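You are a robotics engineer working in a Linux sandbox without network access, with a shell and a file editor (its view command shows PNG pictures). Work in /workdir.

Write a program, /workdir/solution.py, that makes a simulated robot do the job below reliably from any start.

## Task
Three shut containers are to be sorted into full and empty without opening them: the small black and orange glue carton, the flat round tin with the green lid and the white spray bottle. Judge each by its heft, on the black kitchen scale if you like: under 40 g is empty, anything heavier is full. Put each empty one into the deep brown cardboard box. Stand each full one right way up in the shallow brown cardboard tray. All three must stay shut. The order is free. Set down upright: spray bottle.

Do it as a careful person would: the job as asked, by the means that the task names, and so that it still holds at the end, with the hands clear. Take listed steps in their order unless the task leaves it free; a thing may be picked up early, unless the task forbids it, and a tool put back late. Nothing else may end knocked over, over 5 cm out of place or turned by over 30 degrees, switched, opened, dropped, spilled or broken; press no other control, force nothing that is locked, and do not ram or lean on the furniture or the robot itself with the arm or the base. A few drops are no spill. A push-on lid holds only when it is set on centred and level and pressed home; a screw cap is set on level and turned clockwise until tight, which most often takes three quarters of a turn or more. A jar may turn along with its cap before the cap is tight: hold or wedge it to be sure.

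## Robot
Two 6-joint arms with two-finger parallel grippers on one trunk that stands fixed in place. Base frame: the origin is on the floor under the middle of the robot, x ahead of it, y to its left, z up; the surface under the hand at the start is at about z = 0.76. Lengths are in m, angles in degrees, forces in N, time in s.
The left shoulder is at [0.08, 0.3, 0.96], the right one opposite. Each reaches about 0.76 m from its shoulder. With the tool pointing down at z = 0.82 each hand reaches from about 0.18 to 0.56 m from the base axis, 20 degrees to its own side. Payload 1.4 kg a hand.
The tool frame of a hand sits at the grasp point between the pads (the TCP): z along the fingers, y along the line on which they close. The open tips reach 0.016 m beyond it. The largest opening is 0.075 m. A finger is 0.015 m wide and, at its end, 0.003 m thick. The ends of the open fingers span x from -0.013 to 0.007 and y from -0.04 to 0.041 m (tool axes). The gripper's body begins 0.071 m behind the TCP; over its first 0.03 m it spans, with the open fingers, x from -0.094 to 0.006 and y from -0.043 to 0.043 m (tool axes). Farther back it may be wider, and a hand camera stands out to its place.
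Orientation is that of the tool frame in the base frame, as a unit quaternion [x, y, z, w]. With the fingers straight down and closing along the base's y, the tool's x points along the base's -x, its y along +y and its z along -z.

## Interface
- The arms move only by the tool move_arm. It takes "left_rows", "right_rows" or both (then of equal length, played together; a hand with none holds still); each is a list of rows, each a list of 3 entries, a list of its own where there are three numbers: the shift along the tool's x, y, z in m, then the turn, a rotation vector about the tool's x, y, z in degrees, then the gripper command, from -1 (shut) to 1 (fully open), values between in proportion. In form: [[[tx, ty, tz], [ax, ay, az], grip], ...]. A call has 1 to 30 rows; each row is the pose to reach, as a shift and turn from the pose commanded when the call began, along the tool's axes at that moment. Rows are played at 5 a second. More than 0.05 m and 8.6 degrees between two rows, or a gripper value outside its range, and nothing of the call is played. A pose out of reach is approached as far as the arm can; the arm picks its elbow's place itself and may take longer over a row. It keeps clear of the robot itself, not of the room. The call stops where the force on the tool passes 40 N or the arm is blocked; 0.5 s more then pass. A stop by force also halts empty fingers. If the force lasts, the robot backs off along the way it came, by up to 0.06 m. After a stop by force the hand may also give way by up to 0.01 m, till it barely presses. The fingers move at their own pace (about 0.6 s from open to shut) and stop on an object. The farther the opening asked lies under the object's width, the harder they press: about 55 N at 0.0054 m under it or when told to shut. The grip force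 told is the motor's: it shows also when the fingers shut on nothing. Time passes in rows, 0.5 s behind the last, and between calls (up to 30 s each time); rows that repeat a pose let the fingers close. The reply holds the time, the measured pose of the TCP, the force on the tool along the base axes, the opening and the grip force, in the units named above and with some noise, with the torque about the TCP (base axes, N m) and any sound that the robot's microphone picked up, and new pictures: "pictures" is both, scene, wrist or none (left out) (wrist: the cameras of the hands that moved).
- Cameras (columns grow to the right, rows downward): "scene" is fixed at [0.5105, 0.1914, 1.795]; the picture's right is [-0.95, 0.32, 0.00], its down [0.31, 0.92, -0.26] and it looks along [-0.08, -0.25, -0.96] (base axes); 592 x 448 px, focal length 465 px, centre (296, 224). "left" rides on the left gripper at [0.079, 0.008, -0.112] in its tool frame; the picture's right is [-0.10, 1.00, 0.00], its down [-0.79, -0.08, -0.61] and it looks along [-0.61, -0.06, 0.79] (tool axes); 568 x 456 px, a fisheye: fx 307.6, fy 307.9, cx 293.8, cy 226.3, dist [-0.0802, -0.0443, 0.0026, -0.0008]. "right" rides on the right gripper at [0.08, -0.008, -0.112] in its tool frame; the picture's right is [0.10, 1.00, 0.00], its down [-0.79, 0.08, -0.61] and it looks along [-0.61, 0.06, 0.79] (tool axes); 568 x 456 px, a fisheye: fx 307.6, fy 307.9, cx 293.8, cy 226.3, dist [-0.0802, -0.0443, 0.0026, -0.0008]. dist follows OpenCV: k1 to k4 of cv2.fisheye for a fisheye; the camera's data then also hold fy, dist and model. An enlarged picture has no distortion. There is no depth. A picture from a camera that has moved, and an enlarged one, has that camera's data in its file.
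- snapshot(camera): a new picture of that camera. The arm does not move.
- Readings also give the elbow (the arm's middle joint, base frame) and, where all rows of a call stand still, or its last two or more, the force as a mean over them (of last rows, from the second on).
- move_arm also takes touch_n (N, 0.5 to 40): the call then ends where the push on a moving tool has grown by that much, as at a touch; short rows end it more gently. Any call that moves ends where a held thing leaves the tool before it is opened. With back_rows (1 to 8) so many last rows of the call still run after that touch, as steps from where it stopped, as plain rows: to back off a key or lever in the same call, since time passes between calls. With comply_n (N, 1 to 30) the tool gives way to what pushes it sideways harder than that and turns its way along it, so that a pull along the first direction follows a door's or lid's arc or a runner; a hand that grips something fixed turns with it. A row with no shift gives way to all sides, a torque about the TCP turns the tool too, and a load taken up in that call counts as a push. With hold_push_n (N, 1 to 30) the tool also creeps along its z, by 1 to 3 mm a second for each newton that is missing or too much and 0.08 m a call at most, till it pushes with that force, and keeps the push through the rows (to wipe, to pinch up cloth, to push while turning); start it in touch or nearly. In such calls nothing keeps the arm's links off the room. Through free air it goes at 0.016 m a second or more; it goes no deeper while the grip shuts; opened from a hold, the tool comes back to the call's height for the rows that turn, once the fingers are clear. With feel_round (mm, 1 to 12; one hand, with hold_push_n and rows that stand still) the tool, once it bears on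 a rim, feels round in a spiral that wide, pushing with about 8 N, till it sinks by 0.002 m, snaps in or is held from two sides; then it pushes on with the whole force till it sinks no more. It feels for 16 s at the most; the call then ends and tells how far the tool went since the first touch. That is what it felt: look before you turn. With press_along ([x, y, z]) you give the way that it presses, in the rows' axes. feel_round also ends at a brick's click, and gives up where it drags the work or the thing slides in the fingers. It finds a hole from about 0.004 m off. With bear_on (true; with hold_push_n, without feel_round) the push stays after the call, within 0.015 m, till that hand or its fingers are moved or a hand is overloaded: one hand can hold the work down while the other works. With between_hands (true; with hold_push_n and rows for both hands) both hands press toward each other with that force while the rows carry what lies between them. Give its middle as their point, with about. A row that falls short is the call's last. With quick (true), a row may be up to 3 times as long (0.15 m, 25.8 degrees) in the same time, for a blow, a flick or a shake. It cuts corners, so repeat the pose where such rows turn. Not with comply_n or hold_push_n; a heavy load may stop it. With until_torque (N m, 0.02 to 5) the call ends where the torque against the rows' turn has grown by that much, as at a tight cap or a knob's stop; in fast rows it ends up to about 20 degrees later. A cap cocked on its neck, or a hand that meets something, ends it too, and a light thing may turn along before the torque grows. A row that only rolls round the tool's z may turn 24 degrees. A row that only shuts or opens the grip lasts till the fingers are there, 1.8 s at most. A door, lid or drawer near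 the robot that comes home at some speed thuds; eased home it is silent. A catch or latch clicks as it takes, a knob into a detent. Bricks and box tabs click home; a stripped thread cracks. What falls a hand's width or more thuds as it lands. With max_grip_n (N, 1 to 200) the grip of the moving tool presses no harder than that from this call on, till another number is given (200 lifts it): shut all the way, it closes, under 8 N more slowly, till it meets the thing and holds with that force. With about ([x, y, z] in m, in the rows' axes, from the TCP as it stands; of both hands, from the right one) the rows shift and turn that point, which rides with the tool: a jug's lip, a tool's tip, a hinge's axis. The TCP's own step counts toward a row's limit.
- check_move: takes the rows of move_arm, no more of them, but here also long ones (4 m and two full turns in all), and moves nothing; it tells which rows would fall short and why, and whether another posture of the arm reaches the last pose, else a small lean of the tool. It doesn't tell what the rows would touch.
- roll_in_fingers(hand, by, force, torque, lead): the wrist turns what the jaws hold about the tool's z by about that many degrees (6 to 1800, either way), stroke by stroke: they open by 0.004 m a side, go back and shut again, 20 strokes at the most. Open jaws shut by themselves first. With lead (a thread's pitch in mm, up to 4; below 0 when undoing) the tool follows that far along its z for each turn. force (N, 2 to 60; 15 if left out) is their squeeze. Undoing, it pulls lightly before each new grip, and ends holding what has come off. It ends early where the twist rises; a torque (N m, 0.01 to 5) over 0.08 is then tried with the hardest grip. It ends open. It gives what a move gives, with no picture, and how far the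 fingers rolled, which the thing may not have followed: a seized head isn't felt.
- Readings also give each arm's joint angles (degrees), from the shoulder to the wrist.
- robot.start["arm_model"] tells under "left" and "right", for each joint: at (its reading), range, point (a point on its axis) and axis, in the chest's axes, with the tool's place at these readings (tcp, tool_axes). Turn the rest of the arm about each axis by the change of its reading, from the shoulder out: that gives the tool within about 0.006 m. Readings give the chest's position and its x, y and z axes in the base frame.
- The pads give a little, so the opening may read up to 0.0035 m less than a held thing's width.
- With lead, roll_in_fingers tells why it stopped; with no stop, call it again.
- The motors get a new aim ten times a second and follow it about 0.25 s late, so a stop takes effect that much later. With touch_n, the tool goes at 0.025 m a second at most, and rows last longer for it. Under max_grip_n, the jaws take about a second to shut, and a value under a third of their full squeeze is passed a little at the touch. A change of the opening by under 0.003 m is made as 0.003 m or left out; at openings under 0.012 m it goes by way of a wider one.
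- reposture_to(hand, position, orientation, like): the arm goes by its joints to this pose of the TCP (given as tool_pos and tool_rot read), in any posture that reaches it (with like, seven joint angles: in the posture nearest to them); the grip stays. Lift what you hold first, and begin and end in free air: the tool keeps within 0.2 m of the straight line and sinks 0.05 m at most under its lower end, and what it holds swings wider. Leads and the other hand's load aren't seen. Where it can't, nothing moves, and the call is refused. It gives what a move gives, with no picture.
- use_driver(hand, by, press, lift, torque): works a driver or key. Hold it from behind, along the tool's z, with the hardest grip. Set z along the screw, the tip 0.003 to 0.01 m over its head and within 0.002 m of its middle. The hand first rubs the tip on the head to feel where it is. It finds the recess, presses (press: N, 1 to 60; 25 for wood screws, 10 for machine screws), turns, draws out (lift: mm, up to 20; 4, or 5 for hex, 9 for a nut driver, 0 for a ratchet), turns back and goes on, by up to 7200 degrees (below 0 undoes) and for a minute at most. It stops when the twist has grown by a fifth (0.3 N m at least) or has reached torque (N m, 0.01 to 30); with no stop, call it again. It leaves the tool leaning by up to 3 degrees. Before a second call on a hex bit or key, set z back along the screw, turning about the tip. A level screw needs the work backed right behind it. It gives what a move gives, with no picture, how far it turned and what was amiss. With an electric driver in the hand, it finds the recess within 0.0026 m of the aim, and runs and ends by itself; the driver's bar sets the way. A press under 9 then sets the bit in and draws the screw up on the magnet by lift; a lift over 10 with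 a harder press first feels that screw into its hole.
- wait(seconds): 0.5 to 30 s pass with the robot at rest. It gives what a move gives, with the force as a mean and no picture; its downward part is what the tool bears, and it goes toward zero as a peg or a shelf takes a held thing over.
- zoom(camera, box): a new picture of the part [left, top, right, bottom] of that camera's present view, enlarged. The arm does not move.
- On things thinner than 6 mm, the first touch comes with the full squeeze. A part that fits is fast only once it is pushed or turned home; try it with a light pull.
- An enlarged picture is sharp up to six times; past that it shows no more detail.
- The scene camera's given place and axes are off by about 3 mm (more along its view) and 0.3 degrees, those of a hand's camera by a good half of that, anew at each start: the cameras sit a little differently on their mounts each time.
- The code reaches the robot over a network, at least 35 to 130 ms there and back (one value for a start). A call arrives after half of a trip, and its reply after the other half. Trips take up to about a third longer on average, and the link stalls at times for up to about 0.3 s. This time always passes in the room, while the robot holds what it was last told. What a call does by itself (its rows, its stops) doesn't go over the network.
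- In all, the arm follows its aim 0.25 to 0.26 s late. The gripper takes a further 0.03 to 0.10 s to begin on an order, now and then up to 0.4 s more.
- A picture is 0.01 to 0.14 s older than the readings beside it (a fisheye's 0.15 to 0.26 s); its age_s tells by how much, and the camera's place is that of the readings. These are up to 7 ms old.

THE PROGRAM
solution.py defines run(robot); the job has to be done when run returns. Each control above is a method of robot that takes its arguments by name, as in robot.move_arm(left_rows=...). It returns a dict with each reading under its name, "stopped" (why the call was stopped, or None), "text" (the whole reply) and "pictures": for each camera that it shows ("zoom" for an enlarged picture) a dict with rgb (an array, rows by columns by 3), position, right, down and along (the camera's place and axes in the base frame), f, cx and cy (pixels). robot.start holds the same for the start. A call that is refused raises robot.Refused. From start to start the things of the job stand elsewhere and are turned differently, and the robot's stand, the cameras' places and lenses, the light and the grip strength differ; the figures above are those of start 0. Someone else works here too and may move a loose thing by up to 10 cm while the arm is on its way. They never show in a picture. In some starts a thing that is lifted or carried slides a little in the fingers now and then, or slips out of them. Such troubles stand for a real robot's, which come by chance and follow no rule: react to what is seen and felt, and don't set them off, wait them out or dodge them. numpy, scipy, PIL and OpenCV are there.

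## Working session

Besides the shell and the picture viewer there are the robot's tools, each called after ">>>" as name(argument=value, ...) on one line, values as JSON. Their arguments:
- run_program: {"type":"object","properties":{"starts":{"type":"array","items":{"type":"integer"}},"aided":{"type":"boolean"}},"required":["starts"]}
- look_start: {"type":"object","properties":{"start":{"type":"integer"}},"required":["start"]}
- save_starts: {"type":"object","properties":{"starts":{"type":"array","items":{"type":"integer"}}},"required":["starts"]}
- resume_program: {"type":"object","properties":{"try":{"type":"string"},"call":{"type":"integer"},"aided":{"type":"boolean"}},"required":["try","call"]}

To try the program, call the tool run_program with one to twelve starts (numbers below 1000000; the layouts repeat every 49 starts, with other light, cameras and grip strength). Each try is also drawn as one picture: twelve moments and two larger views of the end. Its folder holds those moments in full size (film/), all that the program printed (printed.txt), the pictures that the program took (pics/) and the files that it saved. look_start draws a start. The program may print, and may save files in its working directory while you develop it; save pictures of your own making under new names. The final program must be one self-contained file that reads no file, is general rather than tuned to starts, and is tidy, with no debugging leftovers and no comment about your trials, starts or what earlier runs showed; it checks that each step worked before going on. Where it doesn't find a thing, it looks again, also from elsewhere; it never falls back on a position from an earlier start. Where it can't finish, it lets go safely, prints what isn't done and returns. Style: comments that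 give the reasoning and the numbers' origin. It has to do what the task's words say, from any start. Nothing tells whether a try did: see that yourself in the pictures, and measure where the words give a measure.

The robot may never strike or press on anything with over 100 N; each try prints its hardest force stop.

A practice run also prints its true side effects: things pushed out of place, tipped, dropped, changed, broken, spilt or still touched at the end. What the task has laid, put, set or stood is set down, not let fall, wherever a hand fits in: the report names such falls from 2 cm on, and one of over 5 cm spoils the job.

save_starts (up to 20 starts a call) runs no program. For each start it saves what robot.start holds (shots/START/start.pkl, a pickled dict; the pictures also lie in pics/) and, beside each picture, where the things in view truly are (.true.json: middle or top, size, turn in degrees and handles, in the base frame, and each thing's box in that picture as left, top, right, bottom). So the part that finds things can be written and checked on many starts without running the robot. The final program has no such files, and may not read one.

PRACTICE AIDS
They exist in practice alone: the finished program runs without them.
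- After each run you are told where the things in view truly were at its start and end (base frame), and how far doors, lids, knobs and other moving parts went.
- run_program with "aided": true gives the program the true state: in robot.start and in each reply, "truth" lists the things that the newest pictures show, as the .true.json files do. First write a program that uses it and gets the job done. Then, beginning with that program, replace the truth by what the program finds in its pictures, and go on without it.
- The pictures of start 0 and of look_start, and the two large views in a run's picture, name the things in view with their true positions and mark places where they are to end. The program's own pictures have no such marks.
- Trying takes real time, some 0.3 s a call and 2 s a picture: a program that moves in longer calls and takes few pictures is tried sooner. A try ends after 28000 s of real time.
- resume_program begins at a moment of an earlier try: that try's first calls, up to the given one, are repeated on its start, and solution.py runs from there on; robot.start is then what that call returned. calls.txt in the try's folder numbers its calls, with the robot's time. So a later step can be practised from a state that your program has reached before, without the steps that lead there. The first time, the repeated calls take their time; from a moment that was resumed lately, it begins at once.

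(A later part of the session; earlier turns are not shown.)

```bash
cd /workdir && cat src/45_lookout.py src/50_job.py
```

```text
# ---------------------------------------------------------------------------------------------
# Keeping track of the things
# ---------------------------------------------------------------------------------------------

WITHIN_REACH = (0.25, 0.88, -0.7, 0.6)      # x and y limits of the table that the arms can work on


class Lookout:
    """Keeps the known things, and what is known of the arms' errors, true to the pictures."""

    def __init__(self, robot, arms, planner):
        self.robot, self.arms, self.planner, self.things = robot, arms, planner, planner.things

    def held(self):
        """Bring the places of held things up to date, and return their names."""
        carried = [arm.grasp.thing_at(arm.pose()) for arm in self.arms if arm.grasp]
        self.things.update((thing.name, thing) for thing in carried)
        return [thing.name for thing in carried]

    def lose(self, name):
        if name in self.things:
            self.planner.missed.append(self.things.pop(name))

    def view(self, camera, box=None):
        """A new picture, or an enlarged part of one, with the robot blocked out."""
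        if box:
            view = View(self.robot.zoom(camera=camera, box=box)["pictures"]["zoom"])
        else:
            view = View(self.robot.snapshot(camera=camera)["pictures"][camera])
        for arm in self.arms:
            if camera == arm.name:      # its place is reckoned from the readings and shares their errors
                tcp, axes, _ = arm.truly(arm.joints)
                view.shift(np.r_[rotation_vector(axes @ arm.axes.T), tcp - arm.tcp], arm.tcp)
            if camera in (arm.name, "scene"):
                for body in arm.bodies(whole=camera == "scene"):
                    view.block_out(body)
        return view

    def close_up(self, camera, view, points):
        pixels, size = view.project(points), np.array(view.rgb.shape[1::-1])
        middle = (pixels.min(axis=0) + pixels.max(axis=0)) / 2
        half = np.minimum(np.maximum(np.ptp(pixels, axis=0) / 2 + 10, 40), size / 2)
        middle = np.clip(middle, half, size - half)
        return self.view(camera, np.r_[middle - half, middle + half].astype(int).tolist())

    def taken(self, thing, unsure):
        """Whether a known thing of the same kind stands there already."""
        return any(other.overlaps(thing) for name, other in self.things.items()
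                   if name not in unsure and name != thing.name and (name in FIXTURES) == (thing.name in FIXTURES))

    def sightings(self, camera, view, name, unsure):
        """Places where the view shows this thing, as (how well, thing), each checked close up."""
        others, shape, found = list(self.things.values()), SHAPES[name], []
        for score, thing in candidates(view, name, shape, TABLE, WITHIN_REACH, 4):
            if name in CONTAINERS:      # on the scale or in a box it is a little nearer the camera
                sight = thing.place + shape.plan[0, 0, 2] * UP - view.eye
                thing = thing.moved(sight / sight[2] * (self.planner.level(thing.place) - TABLE))
            if name == "scale":
                thing = right_way_round(view, thing, others)
            thing = fit(view, [thing], [0.01], others, (3, 2, 2))[0][0]
            borne, share = support(view, thing, others)
            again = any(norm(thing.place - other.place) < 0.01 for _, other in found)
            # Where it has been missed twice, the scene camera is fooled by something else.
            fooled = camera == "scene" and 2 <= sum(old.name == name and norm(old.place - thing.place) < 0.02
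                                                    for old in self.planner.missed)
            if (score > 0.45 and borne > 0.5 and share > 0.25 and tints_fit(view, thing, others)
                    and not (again or fooled or self.taken(thing, unsure))):
                if camera == "scene":
                    close = self.close_up(camera, view, thing.world(shape.corners))
                    thing = fit(close, [thing], [0.005], others, (12, 8, 5, 3))[0][0]
                    borne = (borne + support(close, thing, others)[0]) / 2
                if borne > 0.6:
                    found.append((borne + score, thing))
        return found

    def search(self, camera, view, names):
        """Look for these things, and put them on the list where they are found."""
        unsure = set(names)
        # Box and tray look alike from above, so they compete for the same sightings.
        for rivals in (("box", "tray"), ("scale",), ("bottle",), ("carton",), ("tin",)):
            found = [pair for name in rivals if name in names for pair in self.sightings(camera, view, name, unsure)]
            for _, thing in sorted(found, key=lambda pair: -pair[0]):
                if thing.name in unsure and not self.taken(thing, unsure):
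                    self.things[thing.name] = thing
                    unsure.remove(thing.name)
        if len(self.things) > 0:
            self.planner.chart()

    def survey(self):
        """Check all things with the scene camera, and search for those that aren't where they were."""
        view, held = self.view("scene"), self.held()
        others = list(self.things.values())
        doubted = [name for name in SHAPES if name not in self.things]
        for thing in others:
            # Hand and scene camera may disagree by a few millimetres without anything having moved.
            seen = fit(view, [thing], [0.004], others, (3, 2, 2))[0][0]
            borne, share = support(view, seen, others)
            if thing.name not in held and share > 0.25:
                if borne < 0.75 or norm(seen.place - thing.place) > 0.004:
                    doubted.append(thing.name)
                if borne < 0.4 and share > 0.4:
                    self.lose(thing.name)
        self.search("scene", view, doubted)

    def look(self, arm, target=None):
        """Correct the arm's readings, and the target's place, by a picture of the hand's camera."""
        effect, before = arm.expect()
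        view, pivot, held = self.view(arm.name), arm.truly(arm.joints)[0], self.held()
        others = list(self.things.values())
        in_sight = {thing.name: visible_edges(view, thing, others)[1] for thing in others if thing.name not in held}
        things = [thing for thing in others if in_sight.get(thing.name, 0) > 0.1]
        if in_sight.get(target, 0) < 0.2:       # behind a wall or the fingers it can't be checked
            target = None

        def attempt(things, pan, reaches):
            trial, spin = copy.copy(view), view.axes[:, :2] @ pan
            change = np.r_[spin, np.cross(view.eye - pivot, spin)]       # a turn about the lens
            trial.shift(change, pivot)
            leeways = [0.008 if thing.name == target else 0.002 for thing in things]
            fitted, change, after = fit(trial, things, leeways, others, reaches, (pivot + change[3:], before, change))
            supports = [support(trial, thing, others) for thing in fitted]
            score = sum((borne - 0.3) * share * (1 + (thing.name == target))
                        for thing, (borne, share) in zip(fitted, supports))
            return score, pan, trial, fitted, supports, change, after

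        # A fit only finds edges within about 2 degrees, so it starts from a grid of camera turns
        # as wide as the doubt about the camera's aim and the target's place.
        distance = norm(self.things[target].place - view.eye) if target else 0.3
        doubt = np.sqrt(np.trace(before[:3, :3]) / 3 + (np.trace(before[3:, 3:]) / 3 + 0.004 ** 2) / distance ** 2)
        grid = rad(2.5) * np.array(list(itertools.product(range(-4, 5), repeat=2)))
        best = max((attempt(things, pan, (10, 6, 3)) for pan in grid[norm(grid, axis=1) < 2.5 * doubt]),
                   key=lambda result: result[0])
        things = [thing for thing, (borne, _) in zip(things, best[4]) if borne > 0.4]
        score, _, view, fitted, supports, change, after = attempt(things, best[1], (10, 6, 4, 3, 2))
        believable = score > 0.1 and change @ np.linalg.solve(before, change) < 40
        if believable:
            arm.learn(effect, before, change, after)
        seen = [thing for thing, (borne, _) in zip(fitted, supports) if thing.name == target and borne > 0.5]
        if target and not (believable and seen):
            self.lose(target)
            raise Trouble(f"the {target} isn't where it was")
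        self.things.update((thing.name, thing) for thing in seen)
        return view

    def read_scale(self, arm):
        """Grams on the display if two enlarged pictures agree on them, else None."""
        view, scale = self.look(arm, "scale"), self.things["scale"]
        frame = scale.world(oblong(DISPLAY_X - 0.02, DISPLAY_X + 0.02, -0.04, 0.04, 0.018))
        readings = []
        for _ in range(2):
            close = self.close_up(arm.name, view, frame)
            readings.append(read_display(close, fit(close, [scale], [0.003], [], (16, 10, 6, 4))[0][0]))
        return readings[0] if readings[0] == readings[1] else None


# ---------------------------------------------------------------------------------------------
# The job
# ---------------------------------------------------------------------------------------------

# Metres a row (at 5 rows a second). The soft arm swings wide of a fast path by centimetres.
FAST, CARRYING, SLOW = 0.04, 0.02, 0.008
SURELY_HEAVY = 2.5                 # N: well over both 40 g and what the joints' friction can feign
PAYLOAD = 13.7                     # N, from the robot's description
MOST_STEPS = 30


class Job:
    def __init__(self, robot):
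        self.robot, self.ready = robot, False
        self.arms = [Arm(robot, name) for name in SIDES]
        self.things = {}
        self.planner = Planner(self.things)
        self.lookout = Lookout(robot, self.arms, self.planner)
        self.goals = {}                # "box" or "tray" for each container that has been judged
        # Only the bottle is large enough to be felt, so only it is first taken towards the tray.
        self.too_light_to_feel = {"carton", "tin"}
        self.weighed_as_it_lies = set()
        self.fallen = set()            # wherever these have landed, they have yet to be set down

    # -- What is to be done ---------------------------------------------------------------------

    def stands_in(self, name):
        fixture = name in self.things and self.planner.under(self.things[name].place)
        return fixture.name if fixture else None

    def undone(self):
        return [name for name in CONTAINERS
                if name in self.fallen or name not in self.goals or self.stands_in(name) != self.goals[name]]

    def next_goal(self, name):
        return self.goals.get(name, "scale" if name in self.too_light_to_feel else "tray")

    def nearest_arm(self, place):
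        return min(self.arms, key=lambda arm: norm(place - arm_base(arm.side)))

    # -- Moving the empty hand ------------------------------------------------------------------

    def travel(self, arm, path):
        """Follow a route, the slower the nearer it comes to anything."""
        room = self.planner.clearance(arm, path, arm.gap)
        arm.follow(path, np.clip(0.5 * minimum_filter1d(room, 9), 0.012, FAST))

    def let_go(self, arm):
        """Open the fingers and back off."""
        if arm.grasp:
            grasp, name, arm.grasp = arm.grasp, arm.grasp.held.name, None
            self.things[name] = self.planner.settled(grasp.thing_at(arm.pose()))
            self.weighed_as_it_lies.discard(name)
            self.fallen.discard(name)
            if grasp.slipped:
                self.fallen.add(name)
                self.lookout.lose(name)
            arm.open(grasp.release)
            arm.way_out = grasp.backed_off(arm.pose())
        if arm.way_out is not None:
            way_out, arm.way_out = arm.way_out, None
            arm.go(way_out, SLOW)

    def withdraw(self, arm):
        """Park out of the scene camera's way."""
        self.let_go(arm)
        if norm(arm.joints - PARKED) > rad(5):
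            self.planner.care, self.planner.berths = 0.2, MARGINS[0][1]
            path = self.planner.route(arm, PARKED)
            if path is None:
                arm.go(raised(arm.pose(), 0.03), SLOW)
                raise Trouble(f"the {arm.name} arm finds no way out")
            self.travel(arm, path)
            arm.grip = 1.0
            arm.anchor(PARKED)
        if arm.gap < WIDE_OPEN - 0.002:
            arm.open(WIDE_OPEN)

    def visit(self, arm, place, distance, headings=(0, 20, -20, 45, -45)):
        """Bring the hand's camera to where it sees this place; False if there is no way."""
        self.planner.care, self.planner.berths = MARGINS[0]
        path = self.planner.vantage(arm, np.array(place), distance, headings)
        if path is not None:
            self.travel(arm, path)
        return path is not None

    def get_ready(self):
        """Clear the scene camera's view, find the things, and let each arm learn its errors."""
        for arm in self.arms:
            # Up first, since the hands may start just over a box and nothing has been seen yet.
            arm.anchor(arm.joints)
            if arm.tcp[2] < TABLE + 0.2:
                arm.go(arm.pose() + [-0.03, 0, 0.07, 0, 0], CARRYING)
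            arm.follow(np.linspace(arm.joints, PARKED, 20), FAST)
            arm.anchor(PARKED)
        self.lookout.survey()
        for arm in self.arms:
            # Far first, where much is in view; then nearer and turned, to tell the errors apart.
            for place, distance, headings in (((0.48, 0.15 * arm.side), 0.36, (0, 20, -20)),
                                              ((0.48, 0.3 * arm.side), 0.3, (30, 45, -30, 0)),
                                              ((0.52, 0.05 * arm.side), 0.3, (-30, -45, 30, 0))):
                if self.visit(arm, (*place, TABLE), distance, headings):
                    self.lookout.look(arm)
            self.withdraw(arm)
        self.ready = True

    def look_around(self):
        """Search with the hands' cameras for what the scene camera doesn't show."""
        likely = [thing for thing in self.planner.missed[::-1] if thing.name not in self.things]
        likely += [self.things[name] for name in ("box",) if name in self.things]      # it hides the most
        places = [thing.place for thing in likely]
        places += [np.array([x, y, TABLE]) for x in (0.5, 0.65, 0.35) for y in (-0.5, -0.25, 0, 0.25, 0.45)]
        for k, place in enumerate(places):
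            missing, arm = [name for name in SHAPES if name not in self.things], self.nearest_arm(place)
            if missing and all(norm(place - earlier) > 0.05 for earlier in places[:k]):
                self.withdraw(next(other for other in self.arms if other is not arm))
                if self.visit(arm, place, 0.34):
                    self.lookout.search(arm.name, self.lookout.look(arm), missing)
        for arm in self.arms:
            self.withdraw(arm)

    def weigh(self, name):
        """Judge what lies on the scale; from other sides too if glare or a shadow spoils the display."""
        self.weighed_as_it_lies.add(name)       # if this fails, it is set down anew before the next try
        display = self.things["scale"].world([DISPLAY_X + 0.02, 0, 0.018])
        arm = self.nearest_arm(display)
        for distance, headings in ((0.25, (0, 15, -15)), (0.23, (35, 50, 25)), (0.23, (-35, -50, -25)), (0.32, (0, 20))):
            if self.visit(arm, display, distance, headings):
                grams = self.lookout.read_scale(arm)
                self.lookout.look(arm, name)
                if grams and self.stands_in(name) == "scale":
                    self.goals[name] = "box" if grams < EMPTY_BELOW else "tray"
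                    print(f"The {name} weighs {grams} g.")
                    return
        self.lookout.lose(name)
        raise Trouble(f"the scale shows no weight for the {name}")

    # -- Taking and setting down ----------------------------------------------------------------

    def take(self, arm, grasp):
        name, planned = grasp.taken.name, grasp.taken
        self.planner.tried.append((name, grasp.pose))
        self.travel(arm, grasp.route)
        if grasp.gap < WIDE_OPEN:
            arm.open(grasp.gap)
        # Look from the end of the route and once more half way in, just short of the thing.
        for share in (0.5, 0):
            self.lookout.look(arm, name)
            grasp.follow(self.things[name])
            if norm(grasp.taken.place - planned.place) > 0.02:
                raise Trouble(f"the {name} has been moved")
            arm.way_out = grasp.pose + grasp.back
            arm.go(grasp.pose + (share + 0.5) * grasp.back, SLOW, within=0.003, tries=2 - 2 * bool(share))
            miss = arm.go(grasp.pose + share * grasp.back, SLOW, within=0.003, tries=2 - bool(share))
        if norm(miss) > 0.008:
            raise Trouble(f"the hand can't get round the {name}")
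        arm.shut(GRIP_FORCE[name])
        # The pads give by up to 3.5 mm, and a thing that sits askew keeps them a little wider.
        if abs(arm.gap - grasp.width) > 0.007:
            arm.open(grasp.gap)
            raise Trouble(f"the fingers haven't closed on the {name}")
        grasp.closed_at(arm.pose())
        arm.grasp, arm.way_out = grasp, None

    def lift(self, arm):
        """Take up the weight by degrees, so that the arm neither sags nor drags the thing, and heft it."""
        start, name = arm.grasp.pose, arm.grasp.held.name
        miss = arm.go(raised(start, 0.012), SLOW)
        while miss[2] < -0.007:
            if arm.load > PAYLOAD:
                arm.relax()
                self.let_go(arm)
                raise Trouble(f"the {name} doesn't come up")
            arm.bear(arm.load + 1)
            arm.creep(arm.joints_for(raised(start, 0.008)))
            miss = arm.pose()[:3] - raised(start, 0.012)[:3]
        weight = arm.heft()
        arm.bear(weight if weight > SURELY_HEAVY else 0.0)
        if weight <= SURELY_HEAVY:
            self.too_light_to_feel.add(name)
        elif name not in self.goals:
            self.goals[name] = "tray"
            print(f"The {name} weighs about {weight / 0.00981:.0f} g.")

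    def plan_delivery(self, arm, goals):
        """(goal, pose, way) for the first of these (goal, test of the spot) that can be reached."""
        here, grasp = arm.pose(), arm.grasp
        for goal, then in [*goals, ("table", None)]:
            for self.planner.care, self.planner.berths in MARGINS:
                if goal == "table" or goal in self.things:
                    delivery = self.planner.delivery(arm, grasp, here, goal, then)
                    if delivery:
                        return goal, *delivery[1:]
        # With no other place for it, it goes back the way it came.
        return "table", grasp.pose, arm.way_to(here, np.r_[grasp.pose[:2], here[2], grasp.pose[3:]])

    def bring(self, arm, goals):
        """Carry the held thing to over its place, making sure that this is still as it was."""
        name = arm.grasp.held.name
        for _ in range(4):
            goal, pose, way = self.plan_delivery(arm, goals)
            if arm.load:        # what is tall and heavy topples from a small fall
                way = self.planner.lowered(arm, arm.grasp, way)
            arm.follow(arm.joints_for(np.vstack([arm.way_to(arm.pose(), way[0])[1:], way[1:]])), CARRYING)
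            before = dict(self.things)
            self.lookout.survey()
            if goal in self.things and name != "bottle":      # the bottle fills the hand camera's view
                self.lookout.look(arm, goal)
            moved = [other for other, thing in before.items() if other != name and (
                other not in self.things or norm(self.things[other].place - thing.place) > 0.008)]
            if not moved:
                return carried_along(pose, before[goal], self.things[goal]) if goal != "table" else pose
        raise Trouble("the things keep moving")

    def lower(self, arm, pose):
        """Let the held thing down until it stands, and return by how much that is too high."""
        if not arm.load:
            # Aim a little under the surface: the soft arm then rests the thing on it with about 1 N.
            return arm.go(raised(pose, -0.005), 0.005)[2] - 0.005
        # A heavy thing is felt to stand once 1.5 N of its weight have left the hand.
        weight, top = arm.heft(), arm.pose()[2] - pose[2]
        for height in np.arange(top - 0.005, -0.045, -0.005):
            arm.creep(arm.joints_for(raised(pose, height)), learning=0)
            if arm.heft() < weight - 1.5:
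                break
        return arm.pose()[2] - pose[2]

    def set_down(self, arm, pose):
        name = arm.grasp.held.name
        arm.go(np.r_[pose[:2], arm.pose()[2], pose[3:]], SLOW, within=0.003, tries=2)
        arm.go(raised(pose, 0.02 if arm.load else 0.012), SLOW, within=0.004, tries=1)
        if self.lower(arm, pose) > 0.018:
            arm.go(raised(pose, 0.06), SLOW)
            raise Trouble(f"the {name} has met something on its way down")
        arm.relax()
        self.let_go(arm)
        self.lookout.look(arm, name)

    def move_next(self):
        """Move one container on: what lies on the scale first, the bottle that could tip last."""
        on_scale = [name for name in CONTAINERS if self.stands_in(name) == "scale"]
        names = sorted(self.undone(), key=lambda name: name not in on_scale)
        for (self.planner.care, self.planner.berths), name in itertools.product(MARGINS, names):
            goal = self.next_goal(name)
            occupied = goal == "scale" and any(other != name for other in on_scale)
            if name in self.things and goal in self.things and not occupied:
                plan = self.planner.plan(self.arms, self.things[name], goal)
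                if plan:
                    arm, grasp, first_goal, then = plan
                    self.take(arm, grasp)
                    self.lift(arm)
                    goals = [(first_goal, then)] if self.next_goal(name) == goal else [(self.next_goal(name), None)]
                    self.set_down(arm, self.bring(arm, goals))
                    return True
        return False

    def step(self):
        """One step from a fresh look. False when nothing more is to be done, or can be."""
        if not self.ready:
            self.get_ready()
        for arm in self.arms:
            if arm.holds():
                self.set_down(arm, self.bring(arm, [(self.next_goal(arm.grasp.held.name), None)]))
            self.let_go(arm)
        for name in CONTAINERS:
            if self.stands_in(name) == "scale" and name not in {*self.goals, *self.weighed_as_it_lies}:
                self.weigh(name)
        for arm in self.arms:
            self.withdraw(arm)
        self.lookout.survey()
        if len(self.things) < len(SHAPES):
            self.look_around()
        return self.move_next()

    def give_up(self, arm):
        """Put back what the hand still holds, and get it clear."""
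        if arm.holds():
            self.set_down(arm, self.bring(arm, []))
        self.withdraw(arm)

    def attempt(self, action, *arguments):
        """What the action returns, or True (there is more to do) if it runs into trouble."""
        try:
            return action(*arguments)
        except (Trouble, self.robot.Refused) as trouble:
            print(f"Trying again: {trouble}.")
            return True

    def work(self):
        for _ in range(MOST_STEPS):
            if not self.attempt(self.step):
                break
        for arm in self.arms:
            for _ in range(3):
                if not self.attempt(self.give_up, arm):
                    break
        undone = self.undone()
        print(f"Not done: the {', the '.join(undone)}." if undone else "All three are sorted.")


def run(robot):
    Job(robot).work()
```

```bash
cd /workdir && cat src/40_plan.py
```

```text
# ---------------------------------------------------------------------------------------------
# Planning
# ---------------------------------------------------------------------------------------------

FIXTURES = ("box", "tray", "scale")
CONTAINERS = ("carton", "tin", "bottle")
# The carton is light card and gets little; the full bottle hangs on friction alone and gets all.
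GRIP_FORCE = {"carton": 8, "tin": 22, "bottle": 70}
CLUTTER_HEIGHT = 0.08              # other things on the table (card holders, cups) are lower
CARRY_MARGIN = 0.018               # the place of a thing in hand is known to a centimetre or so
TRUNK = [Thing(name, [0, 0, 0], 0, Shape([Part(block(*size))])) for name, size in
         (("chest", (-0.08, 0.15, -0.385, 0.385, 0.8, 0.9)), ("mast", (-0.03, 0.09, -0.05, 0.05, 0.9, 1.8)))]
# How widely to keep off things, in the order in which it is tried: a factor on all margins, and
# extra berths. The bottle tips at under a newton; the box's rim would only flex at a graze.
MARGINS = ((1, {"bottle": 0.01}), (0.5, {"bottle": 0.01}), (0.5, {}), (0.2, {}), (0.2, {"box": -0.005}))


def carried_along(pose, before, after):
    """A pose that keeps its place relative to a thing whose known place has changed."""
    return np.r_[after.world(before.local(pose[:3])), pose[3] + wrap(after.yaw - before.yaw), pose[4]]


class Grasp:
    """A way to take a thing: the pose, the way there, the openings, and how the thing then hangs."""

    def __init__(self, thing, spot, tips, heading, tilt, width, gap, cost, square=True, deeper=0.0):
        """The fingertips reach down to `tips` over the thing's foot, either side of `spot` in it.

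        `square`: the pads close on flat sides, which turns the thing into line with them.
        """
        axes = pose_axes(np.array([0, 0, 0, heading, tilt]))
        pad = axes @ [-0.003, 0, 0.009] - deeper * turn(2, heading)[:, 0]
        lowest = (finger_outline(0)[0][:4] @ axes[2]).min()
        tcp = thing.world([*spot, tips]) - [pad[0], pad[1], lowest]
        self.pose = np.r_[tcp, heading, tilt]
        # Flat things are taken from straight above, a tall one along the fingers but never from below.
        self.back = np.r_[np.maximum(-0.075 * axes[:, 2], [-1, -1, 0]) if tips > 0.1 else 0.06 * UP, 0, 0]
        self.width, self.gap, self.cost, self.square = width, gap, cost, square
        self.release = min(gap, width + (0.035 if tips > 0.1 else 0.012))
        yaw = thing.yaw - heading
        aligned = np.pi * round(yaw / np.pi) if square else yaw
        offset = turn(2, -heading) @ (thing.world([*spot, 0]) - tcp) - turn(2, aligned) @ [*spot, 0]
        self.held = Thing(thing.name, offset, aligned, thing.shape)
        self.taken, self.route, self.slipped = thing, None, False
        self.swing = 0.9 * deeper      # held beyond its axis, a tall thing swings its foot out that far

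    def follow(self, thing):
        """Shift the grasp to the thing as it has been seen anew."""
        self.back[:3] = turn(2, thing.yaw - self.taken.yaw) @ self.back[:3]
        self.pose, self.taken = carried_along(self.pose, self.taken, thing), thing

    def closed_at(self, pose):
        """The fingers centre the thing between them, but the rest of a miss stays in the hold."""
        miss = (pose - self.pose)[:3] @ turn(2, self.pose[3])
        self.held, self.pose = self.held.moved([self.swing - miss[0], 0, -miss[2]]), pose

    def backed_off(self, pose):
        """Where the opened hand goes from this pose to get clear of the thing."""
        return pose + np.r_[turn(2, pose[3] - self.pose[3]) @ self.back[:3], 0, 0]

    def thing_at(self, pose):
        return Thing(self.held.name, pose[:3] + turn(2, pose[3]) @ self.held.place,
                     pose[3] + self.held.yaw, self.held.shape)

    def pose_for(self, places, headings):
        """The poses that put the held thing at these places."""
        return np.c_[places - turn(2, headings) @ self.held.place, headings,
                     np.full(len(headings), self.pose[4])]

    def held_points(self):
        """Points all over the held thing, in the tool frame."""
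        return self.held.world(self.held.shape.skin) @ turn(1, np.pi - self.pose[4])


def grasps_for(thing, side):
    """Ways to take a thing, with a cost that prefers a forgiving grasp and an easy posture."""
    bearing = np.arctan2(*(thing.place - arm_base(side))[1::-1])
    around = bearing + rad(np.arange(-100, 101, 10))
    if thing.name == "carton":
        # High up and across its width: that leaves the hand's wide part above the deep box's rim.
        for flip, tilt, gap in itertools.product((0, np.pi), range(-30, 51, 10), (WIDE_OPEN, 0.052)):
            yield Grasp(thing, (-0.002, 0), 0.009, thing.yaw + flip, rad(tilt), 0.034, gap,
                        abs(tilt) / 50 + (gap < WIDE_OPEN))
    elif thing.name == "tin":
        # The lid is wider than the body, so the pads must come down over its skirt.
        for heading, tilt in itertools.product(around, (10, 18, 25, 31, 38, 45)):
            yield Grasp(thing, (0, 0), 0.003, heading, rad(tilt), 0.066, WIDE_OPEN,
                        abs(heading - bearing) + abs(tilt - 25) / 50, square=False)
    else:
        # By the head's flat sides, over the neck and well behind the trigger: it then hangs plumb.
        for flip, skew, tilt, deeper in itertools.product((0, np.pi), (0, -10, 10, -20, 20, -28, 28),
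                                                          (35, 48, 60, 75, 88), (0.008, 0)):
            yield Grasp(thing, (0, 0), 0.234, thing.yaw + flip + rad(skew), rad(tilt), 0.024, WIDE_OPEN,
                        abs(skew) / 12 + abs(tilt - 60) / 50 + 0.3 * (not deeper), deeper=deeper)
        # Where the arm can't line up with the head, the round collar can be taken from the side.
        # Pointing a little upwards keeps the fingers' sloping backs under the head's tail.
        for heading, tilt, gap in itertools.product(around, (100, 110), (0.075, 0.06, 0.05)):
            yield Grasp(thing, (0, 0), 0.191, heading, rad(tilt), 0.0324, gap, 4 - 10 * gap, square=False)


def strain(joints):
    """A cost for postures near the joints' limits, where corrections would run out of room."""
    spare = np.minimum(joints - JOINT_LOW, JOINT_HIGH - joints).min(axis=(-1, -2))
    return np.maximum(0, 1 - spare / rad(20)) ** 2 * 3


class Planner:
    """Collision-free moves among the known things."""

    def __init__(self, things):
        self.things = things
        self.footprints, self.resting = [], []
        self.care, self.berths = MARGINS[0]
        self.random = np.random.default_rng(0)
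        self.tried = []                # (name, pose) of the grasps begun so far
        self.missed = []               # things, as they were last known before they went missing

    def chart(self):
        """Only the ground between the job's things is known to be table, and free of clutter."""
        for thing in self.things.values():
            self.footprints += list(thing.world(thing.shape.corners)[:, :2])
            # A box may overhang the table's edge, but its middle can't.
            self.resting += list(thing.place[:2] + ring(0.025, 0.025, 0, count=8)[:, :2])
        free, table = ConvexHull(self.footprints + [(0, 0.7), (0, -0.7)]), ConvexHull(self.resting)
        self.footprints, self.resting = list(free.points[free.vertices]), list(table.points[table.vertices])
        self.free, self.table = free.equations, table.equations

    def under(self, place):
        """The fixture that a thing at this place stands in or on, or None."""
        for name in FIXTURES:
            fixture = self.things.get(name)
            if fixture and np.all(abs(fixture.local(place)[:2]) < fixture.shape.corners.max(axis=0)[:2]):
                return fixture
        return None

    def level(self, place):
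        fixture = self.under(place)
        return TABLE + (fixture.shape.parts[0].corners[:, 2].max() if fixture else 0)

    def settled(self, thing):
        """The thing as it would stand on what is under it."""
        return thing.moved((self.level(thing.place) - thing.place[2]) * UP)

    def clearance(self, arm, joints, gap, grasp=None, ground=None, ignore=None):
        """For each row of joints, how far the arm and what it holds keep from everything.

        `ground` is the place at which the hand works: there the fingertips and the held thing
        may come down to the surface.
        """
        balls = hand_balls(gap)
        low = balls[:, 2] > 0
        slack = np.full(len(balls), 0.07)       # the things are sure to have a hand's room about them
        if grasp:
            held = grasp.held_points()
            balls = np.vstack([balls, np.c_[held, np.zeros(len(held))]])
            low, slack = np.r_[low, np.ones(len(held), bool)], np.r_[slack, np.full(len(held), 0.025)]
            ignore = grasp.held.name
        shape = joints.shape[:-1]
        joints = joints.reshape(-1, 6)
        result = np.full(len(joints), -1.0)
        valid = ~np.isnan(joints).any(axis=1)
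        tcp, axes, links = arm.truly(joints[valid])
        forearm = links[:, 1:2] + (links[:, 2:3] - links[:, 1:2]) * np.linspace(0.4, 1, 5)[:, None]
        points = np.concatenate([tcp[:, None] + balls[:, :3] @ np.swapaxes(axes, 1, 2),
                                 forearm, links[:, 3:]], axis=1)
        radius = np.r_[balls[:, 3], np.full(7, 0.045)]
        low, slack = np.r_[low, np.zeros(7, bool)], np.r_[slack, np.full(7, 0.07)]
        support = None if ground is None else self.under(ground)
        room = points[..., 2] - (TABLE if ground is None else self.level(ground) - 0.1 * low)
        room = np.minimum(room, np.maximum(points[..., 2] - TABLE - CLUTTER_HEIGHT,
                                           inside_by(self.free, points) + slack))
        # A missing thing may still be about where it was.
        for thing in {thing.name: thing for thing in [*TRUNK, *self.missed, *self.things.values()]}.values():
            if thing.name != ignore:
                berth = self.berths.get(thing.name, 0)
                room = np.minimum(room, thing.distance(points, bare=thing is support) - berth)
        result[valid] = (room - radius).min(axis=1)
        return result.reshape(shape)

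    def route(self, arm, goal):
        """A joint path for the empty hand, with as wide a margin as there is one with."""
        paths = (self.grow_route(arm, goal, 0.025 * care) for care in (1, 0.5, 0.2) if care >= self.care)
        return next((path for path in paths if path is not None), None)

    def grow_route(self, arm, goal, margin):
        """Free ways grow from both ends towards random postures until they meet."""
        ends = np.array([arm.joints, goal])
        end_room, end_tcp = self.clearance(arm, ends, arm.gap), forward(arm.side, ends)[0]

        def free_part(a, b):
            path = np.linspace(a, b, 2 + int(abs(b - a).max() / rad(2)))
            # Near its ends the path need only be as free as the ends themselves.
            away = norm(forward(arm.side, path)[0][:, None] - end_tcp, axis=2)
            need = np.minimum(margin, (end_room - 0.003 + 0.15 * away).min(axis=1))
            blocked = self.clearance(arm, path, arm.gap) < need
            return (path[:int(0.7 * blocked.argmax())], False) if blocked.any() else (path, True)

        high = np.array([np.r_[q[0], PARKED[1:3], q[3:]] for q in ends])
        aims = [ends.mean(axis=0), (ends + high).mean(axis=0) / 2, high[1], high[0]]
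        for k in range(150):
            towards_high = ends[k % 2] + self.random.random() * (high[k % 2] - ends[k % 2])
            aims.append(np.clip(towards_high + self.random.normal(0, 0.25, 6), JOINT_LOW, JOINT_HIGH))
        trees = [[ends[:1]], [ends[1:]]]
        for aim in aims:
            met = True
            for tree in trees:
                way = min(tree, key=lambda way: norm(way[-1] - aim))
                more, arrived = free_part(way[-1], aim)
                tree.append(np.vstack([way, more]))
                met &= arrived
            if met:
                path = np.vstack([trees[0][-1], trees[1][-1][::-1]])
                for _ in range(12):                   # cut off detours
                    i, j = np.sort(self.random.choice(len(path), 2, replace=False))
                    cut, arrived = free_part(path[i], path[j])
                    path = np.vstack([path[:i], cut, path[j + 1:]]) if arrived else path
                return path
        return None

    def vantage(self, arm, target, distance, headings=(0, 20, -20, 45, -45), margin=0.03):
        """A path to where the hand's camera sees the target from that far, beyond the fingertips."""
        bearing = np.arctan2(*(target - arm_base(arm.side))[1::-1])
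        for heading, tilt in itertools.product(headings, (5, 15, 25, 35, 45)):
            pose = np.r_[0, 0, 0, bearing + rad(heading), rad(tilt)]
            # 18 degrees off the tool's axis the camera has the widest free view.
            seen = LENS + distance * np.array([-np.sin(rad(18)), 0, np.cos(rad(18))])
            pose[:3] = target - pose_axes(pose) @ seen
            joints = arm.joints_for(pose)
            if self.clearance(arm, joints, arm.gap) > margin:
                path = self.route(arm, joints)
                if path is not None:
                    return path
        return None

    def takes(self, arm, thing):
        """The grasps that this arm can make, best first."""
        grasps, result = list(grasps_for(thing, arm.side)), []
        ways = arm.joints_for(np.array([[g.pose + share * g.back for share in np.linspace(0, 1, 5)]
                                        + [raised(g.pose, 0.03)] for g in grasps]))
        for grasp, joints in zip(grasps, ways):
            # The thing is still there, so a grasp that was begun at the same pose has failed.
            failures = sum(name == thing.name and norm(pose[:3] - grasp.pose[:3]) < 0.02
                           and norm(wrap(pose[3:] - grasp.pose[3:])) < rad(15) for name, pose in self.tried)
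            if np.isnan(joints).any() or failures >= 3:
                continue
            room = self.clearance(arm, joints, grasp.gap, ground=thing.place, ignore=thing.name).min()
            # The thing itself: with open fingers on the way in, and with nearly shut ones.
            checks = [(grasp.gap, share) for share in np.linspace(0, 0.6, 6)]
            checks += [] if grasp.square else [(grasp.width + 0.006, 0)]
            fits = min((thing.distance((grasp.pose + share * grasp.back)[:3]
                                       + hand_balls(gap)[:, :3] @ pose_axes(grasp.pose).T)
                        - hand_balls(gap)[:, 3]).min() for gap, share in checks)
            if room > 0.007 * self.care and fits > 0.002:
                lens = (grasp.pose + grasp.back / 2)[:3] + pose_axes(grasp.pose) @ LENS
                blind = any(other.hides(grasp.pose[None, :3], lens)[0]
                            for other in self.things.values() if other.name != thing.name)
                grasp.cost += (100 * max(0, 0.02 - room) + 200 * max(0, 0.004 - fits) + strain(joints)
                               + failures + 2 * blind)
                result.append(grasp)
        return sorted(result, key=lambda grasp: grasp.cost)

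    def spots(self, arm, grasp, goal):
        """Poses that set the held thing down at the goal, and how much each is disliked."""
        if goal == "table":
            places = np.array([(x, y, TABLE) for x in np.arange(0.25, 0.7, 0.03)
                               for y in np.arange(-0.3, 0.31, 0.03)])
            places = places[(inside_by(self.table, places) > 0.01) & [not self.under(p) for p in places]]
            costs = 8 * norm(places[:, :2] - [0.42, 0], axis=1)       # both arms reach there with ease
            headings = rad(np.arange(0, 360, 20))
        else:
            fixture = self.things[goal]
            xs, ys = {"scale": ((0, 0.015, 0.03), (-0.02, 0, 0.02)), "box": ((-0.03, 0, 0.03), (0,)),
                      "tray": (np.arange(-0.07, 0.071, 0.01), (-0.028, 0, 0.028))}[goal]
            local = np.array([(x, y, 0) for x in xs for y in ys])
            places = fixture.world(local)
            places[:, 2] = self.level(fixture.place)
            costs = 10 * abs(local[:, 1]) + 5 * abs(local[:, 0])
            if goal == "tray":      # at one end, to leave room; a tall thing at the far one
                costs -= 25 * abs(local[:, 0])
                costs -= 60 * (grasp.held.shape.height - 0.05) * (norm(places[:, :2], axis=1) - norm(fixture.place[:2]))
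            headings = fixture.yaw - grasp.held.yaw + rad(np.arange(0, 360, 15))
        count = len(places)
        places, costs = np.repeat(places, len(headings), axis=0), np.repeat(costs, len(headings))
        poses = grasp.pose_for(places, np.tile(headings, count))
        if goal == "scale":         # wholly on the platform, clear of the display
            corners = grasp.held.world(grasp.held.shape.corners)
            corners = fixture.local(poses[:, None, :3] + corners @ np.swapaxes(turn(2, poses[:, 3]), 1, 2))
            on = np.all((corners[..., :2] > [-0.06, -0.08]) & (corners[..., :2] < [0.105, 0.08]), axis=(1, 2))
            poses, costs = poses[on], costs[on]
        return poses, costs

    def carry(self, arm, grasp, start, end):
        """The lowest way from one pose to another: up, across over the table, and down."""
        foot = -grasp.held.place[2]
        margin = CARRY_MARGIN * self.care
        across = unit((end - start)[1::-1] * [-1, 1])
        # What slips should land on the table, whose edge faces the robot.
        edge = min(start[0], end[0], np.min(self.resting, axis=0)[0]) - 0.005 - 0.2 * (1 - self.care)
        for height in TABLE + foot + np.array([0.056, 0.08, 0.112, 0.14, 0.18]):
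            up, over = (np.r_[pose[:2], height, pose[3:]] for pose in (start, end))
            if np.isnan(arm.joints_for(up)).any():      # at full stretch it can only rise by coming nearer
                up[:2] += 0.35 * (height - start[2]) * unit(arm_base(arm.side)[:2] - start[:2])
                rise = arm.joints_for(arm.way_to(start, up)[1:])
                if self.clearance(arm, rise, grasp.width, grasp, grasp.thing_at(start).place).min() < margin / 3:
                    continue
            if np.isnan(arm.joints_for(np.vstack([arm.way_to(start, up), arm.way_to(over, end)]))).any():
                continue
            # Beside a wall the ends may be tight, but they must be free above what is below them.
            ends = self.clearance(arm, arm.joints_for(np.array([up, over, raised(up, -0.012), raised(over, -0.012)])),
                                  grasp.width, grasp)
            if ends[:2].min() < margin / 3 or ends.min() < 0:
                continue
            for aside in (0, 0.04, -0.04, 0.08, -0.08, 0.13, -0.13, 0.19, -0.19):
                way = arm.way_to(up, over)
                way[:, :2] += np.outer(np.sin(np.linspace(0, np.pi, len(way))), aside * across)
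                joints = arm.joints_for(way)
                if np.isnan(joints).any() or abs(np.diff(joints, axis=0)).max() > 0.35 or way[:, 0].min() < edge:
                    continue
                need = np.minimum(*(ends[k] - 0.002 + 0.2 * norm((way - way[-k])[:, :2], axis=1) for k in (0, 1)))
                need = np.minimum(margin, need)
                if all(np.all(self.clearance(arm, joints[rows], grasp.width, grasp) >= need[rows])
                       for rows in (np.s_[2::5], np.s_[:])):      # a coarse pass first saves time
                    return way
        return None

    def lowered(self, arm, grasp, way):
        """The same way, but at each point only as high as what lies near it calls for."""
        # Trying 6 mm lower than it is to go allows for a thing that has slid in the fingers.
        trials = raised(way[:, None], -0.006 * np.arange(2, 26))
        free = self.clearance(arm, arm.joints_for(trials), grasp.width, grasp) > CARRY_MARGIN
        drop = 0.006 * np.cumprod(free, axis=1).sum(axis=1)
        apart = norm(way[:, None, :2] - way[:, :2], axis=2)
        return raised(way, -(drop + 0.6 * apart).min(axis=1))        # rising in time, at about 30 degrees

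    def delivery(self, arm, grasp, start, goal, then=None):
        """Where and by which way to set the held thing down: (cost, pose, way across), or None.

        `then` can turn a spot down by the thing as it would stand there.
        """
        poses, costs = self.spots(arm, grasp, goal)
        joints = arm.joints_for(np.stack([raised(poses, dz) for dz in (0, 0.02, 0.045)] + [poses + grasp.back], axis=1))
        costs = costs + strain(joints) + 0.3 * abs(joints[:, 0, 5] - arm.joints_for(start, 1)[5])
        able = np.argsort(costs)[:min(400, np.isfinite(costs).sum())]       # NaN is sorted last
        if not len(able):
            return None
        poses, joints, costs = poses[able], joints[able], costs[able]
        ground = grasp.thing_at(poses[0]).place
        room = np.minimum(self.clearance(arm, joints[:, :3], grasp.release, grasp, ground).min(axis=1),
                          self.clearance(arm, joints[:, 3], grasp.release, None, ground, grasp.held.name))
        wanted = 0.035 if goal == "table" else 0.02
        costs += 200 * np.maximum(0, wanted - room)
        order = [k for k in np.argsort(costs) if room[k] > 0.005 * self.care]
        for k in order[:2] + order[2:60:6]:
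            way = self.carry(arm, grasp, start, poses[k])
            if way is not None and (then is None or then(grasp.thing_at(poses[k]))):
                return costs[k] + 10 * (way[0, 2] - poses[k, 2]), poses[k], way
        return None

    def transfer(self, arm, thing, goal, then=None, choices=3):
        """The best grasp by which this arm can bring a thing to the goal: (cost, grasp), or None."""
        plans, tried = [], set()
        for grasp in self.takes(arm, thing):
            # Grasps that hold the thing alike can be delivered alike.
            kind = (grasp.pose[4], grasp.width, round(np.cos(grasp.held.yaw), 1) * (thing.shape.period > 0))
            if kind not in tried:
                tried.add(kind)
                delivery = self.delivery(arm, grasp, grasp.pose, goal, then)
                grasp.route = delivery and self.route(arm, arm.joints_for(grasp.pose + grasp.back))
                if grasp.route is not None:
                    plans.append((grasp.cost + delivery[0], grasp))
                if len(plans) == choices:
                    break
        return min(plans, key=lambda plan: plan[0], default=None)

    def onward(self, arm, goal):
        """A test of whether that arm could take a thing on to the goal from where it is set down."""
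        answers = {}

        def test(thing):
            key = (*thing.place.round(2), round(thing.yaw, 1) * (thing.shape.period > 0))
            if key not in answers and sum(not a for a in answers.values()) < 6:    # else it's hopeless
                answers[key] = self.transfer(arm, thing, goal, choices=1) is not None
            return answers.get(key, False)
        return test

    def plan(self, arms, thing, goal):
        """(arm, grasp, goal, then) of the next move: to the goal, or to within the other arm's reach."""
        direct = [(plan, arm) for arm in arms if (plan := self.transfer(arm, thing, goal))]
        if direct:
            (_, grasp), arm = min(direct, key=lambda option: option[0][0])
            return arm, grasp, goal, None
        finisher = min(arms, key=lambda arm: norm(self.things[goal].place - arm_base(arm.side)))
        for arm in sorted(arms, key=lambda arm: arm is finisher):
            plan = self.transfer(arm, thing, "table", self.onward(finisher, goal), choices=1)
            if plan:
                return arm, plan[1], "table", self.onward(finisher, goal)
        return None
```

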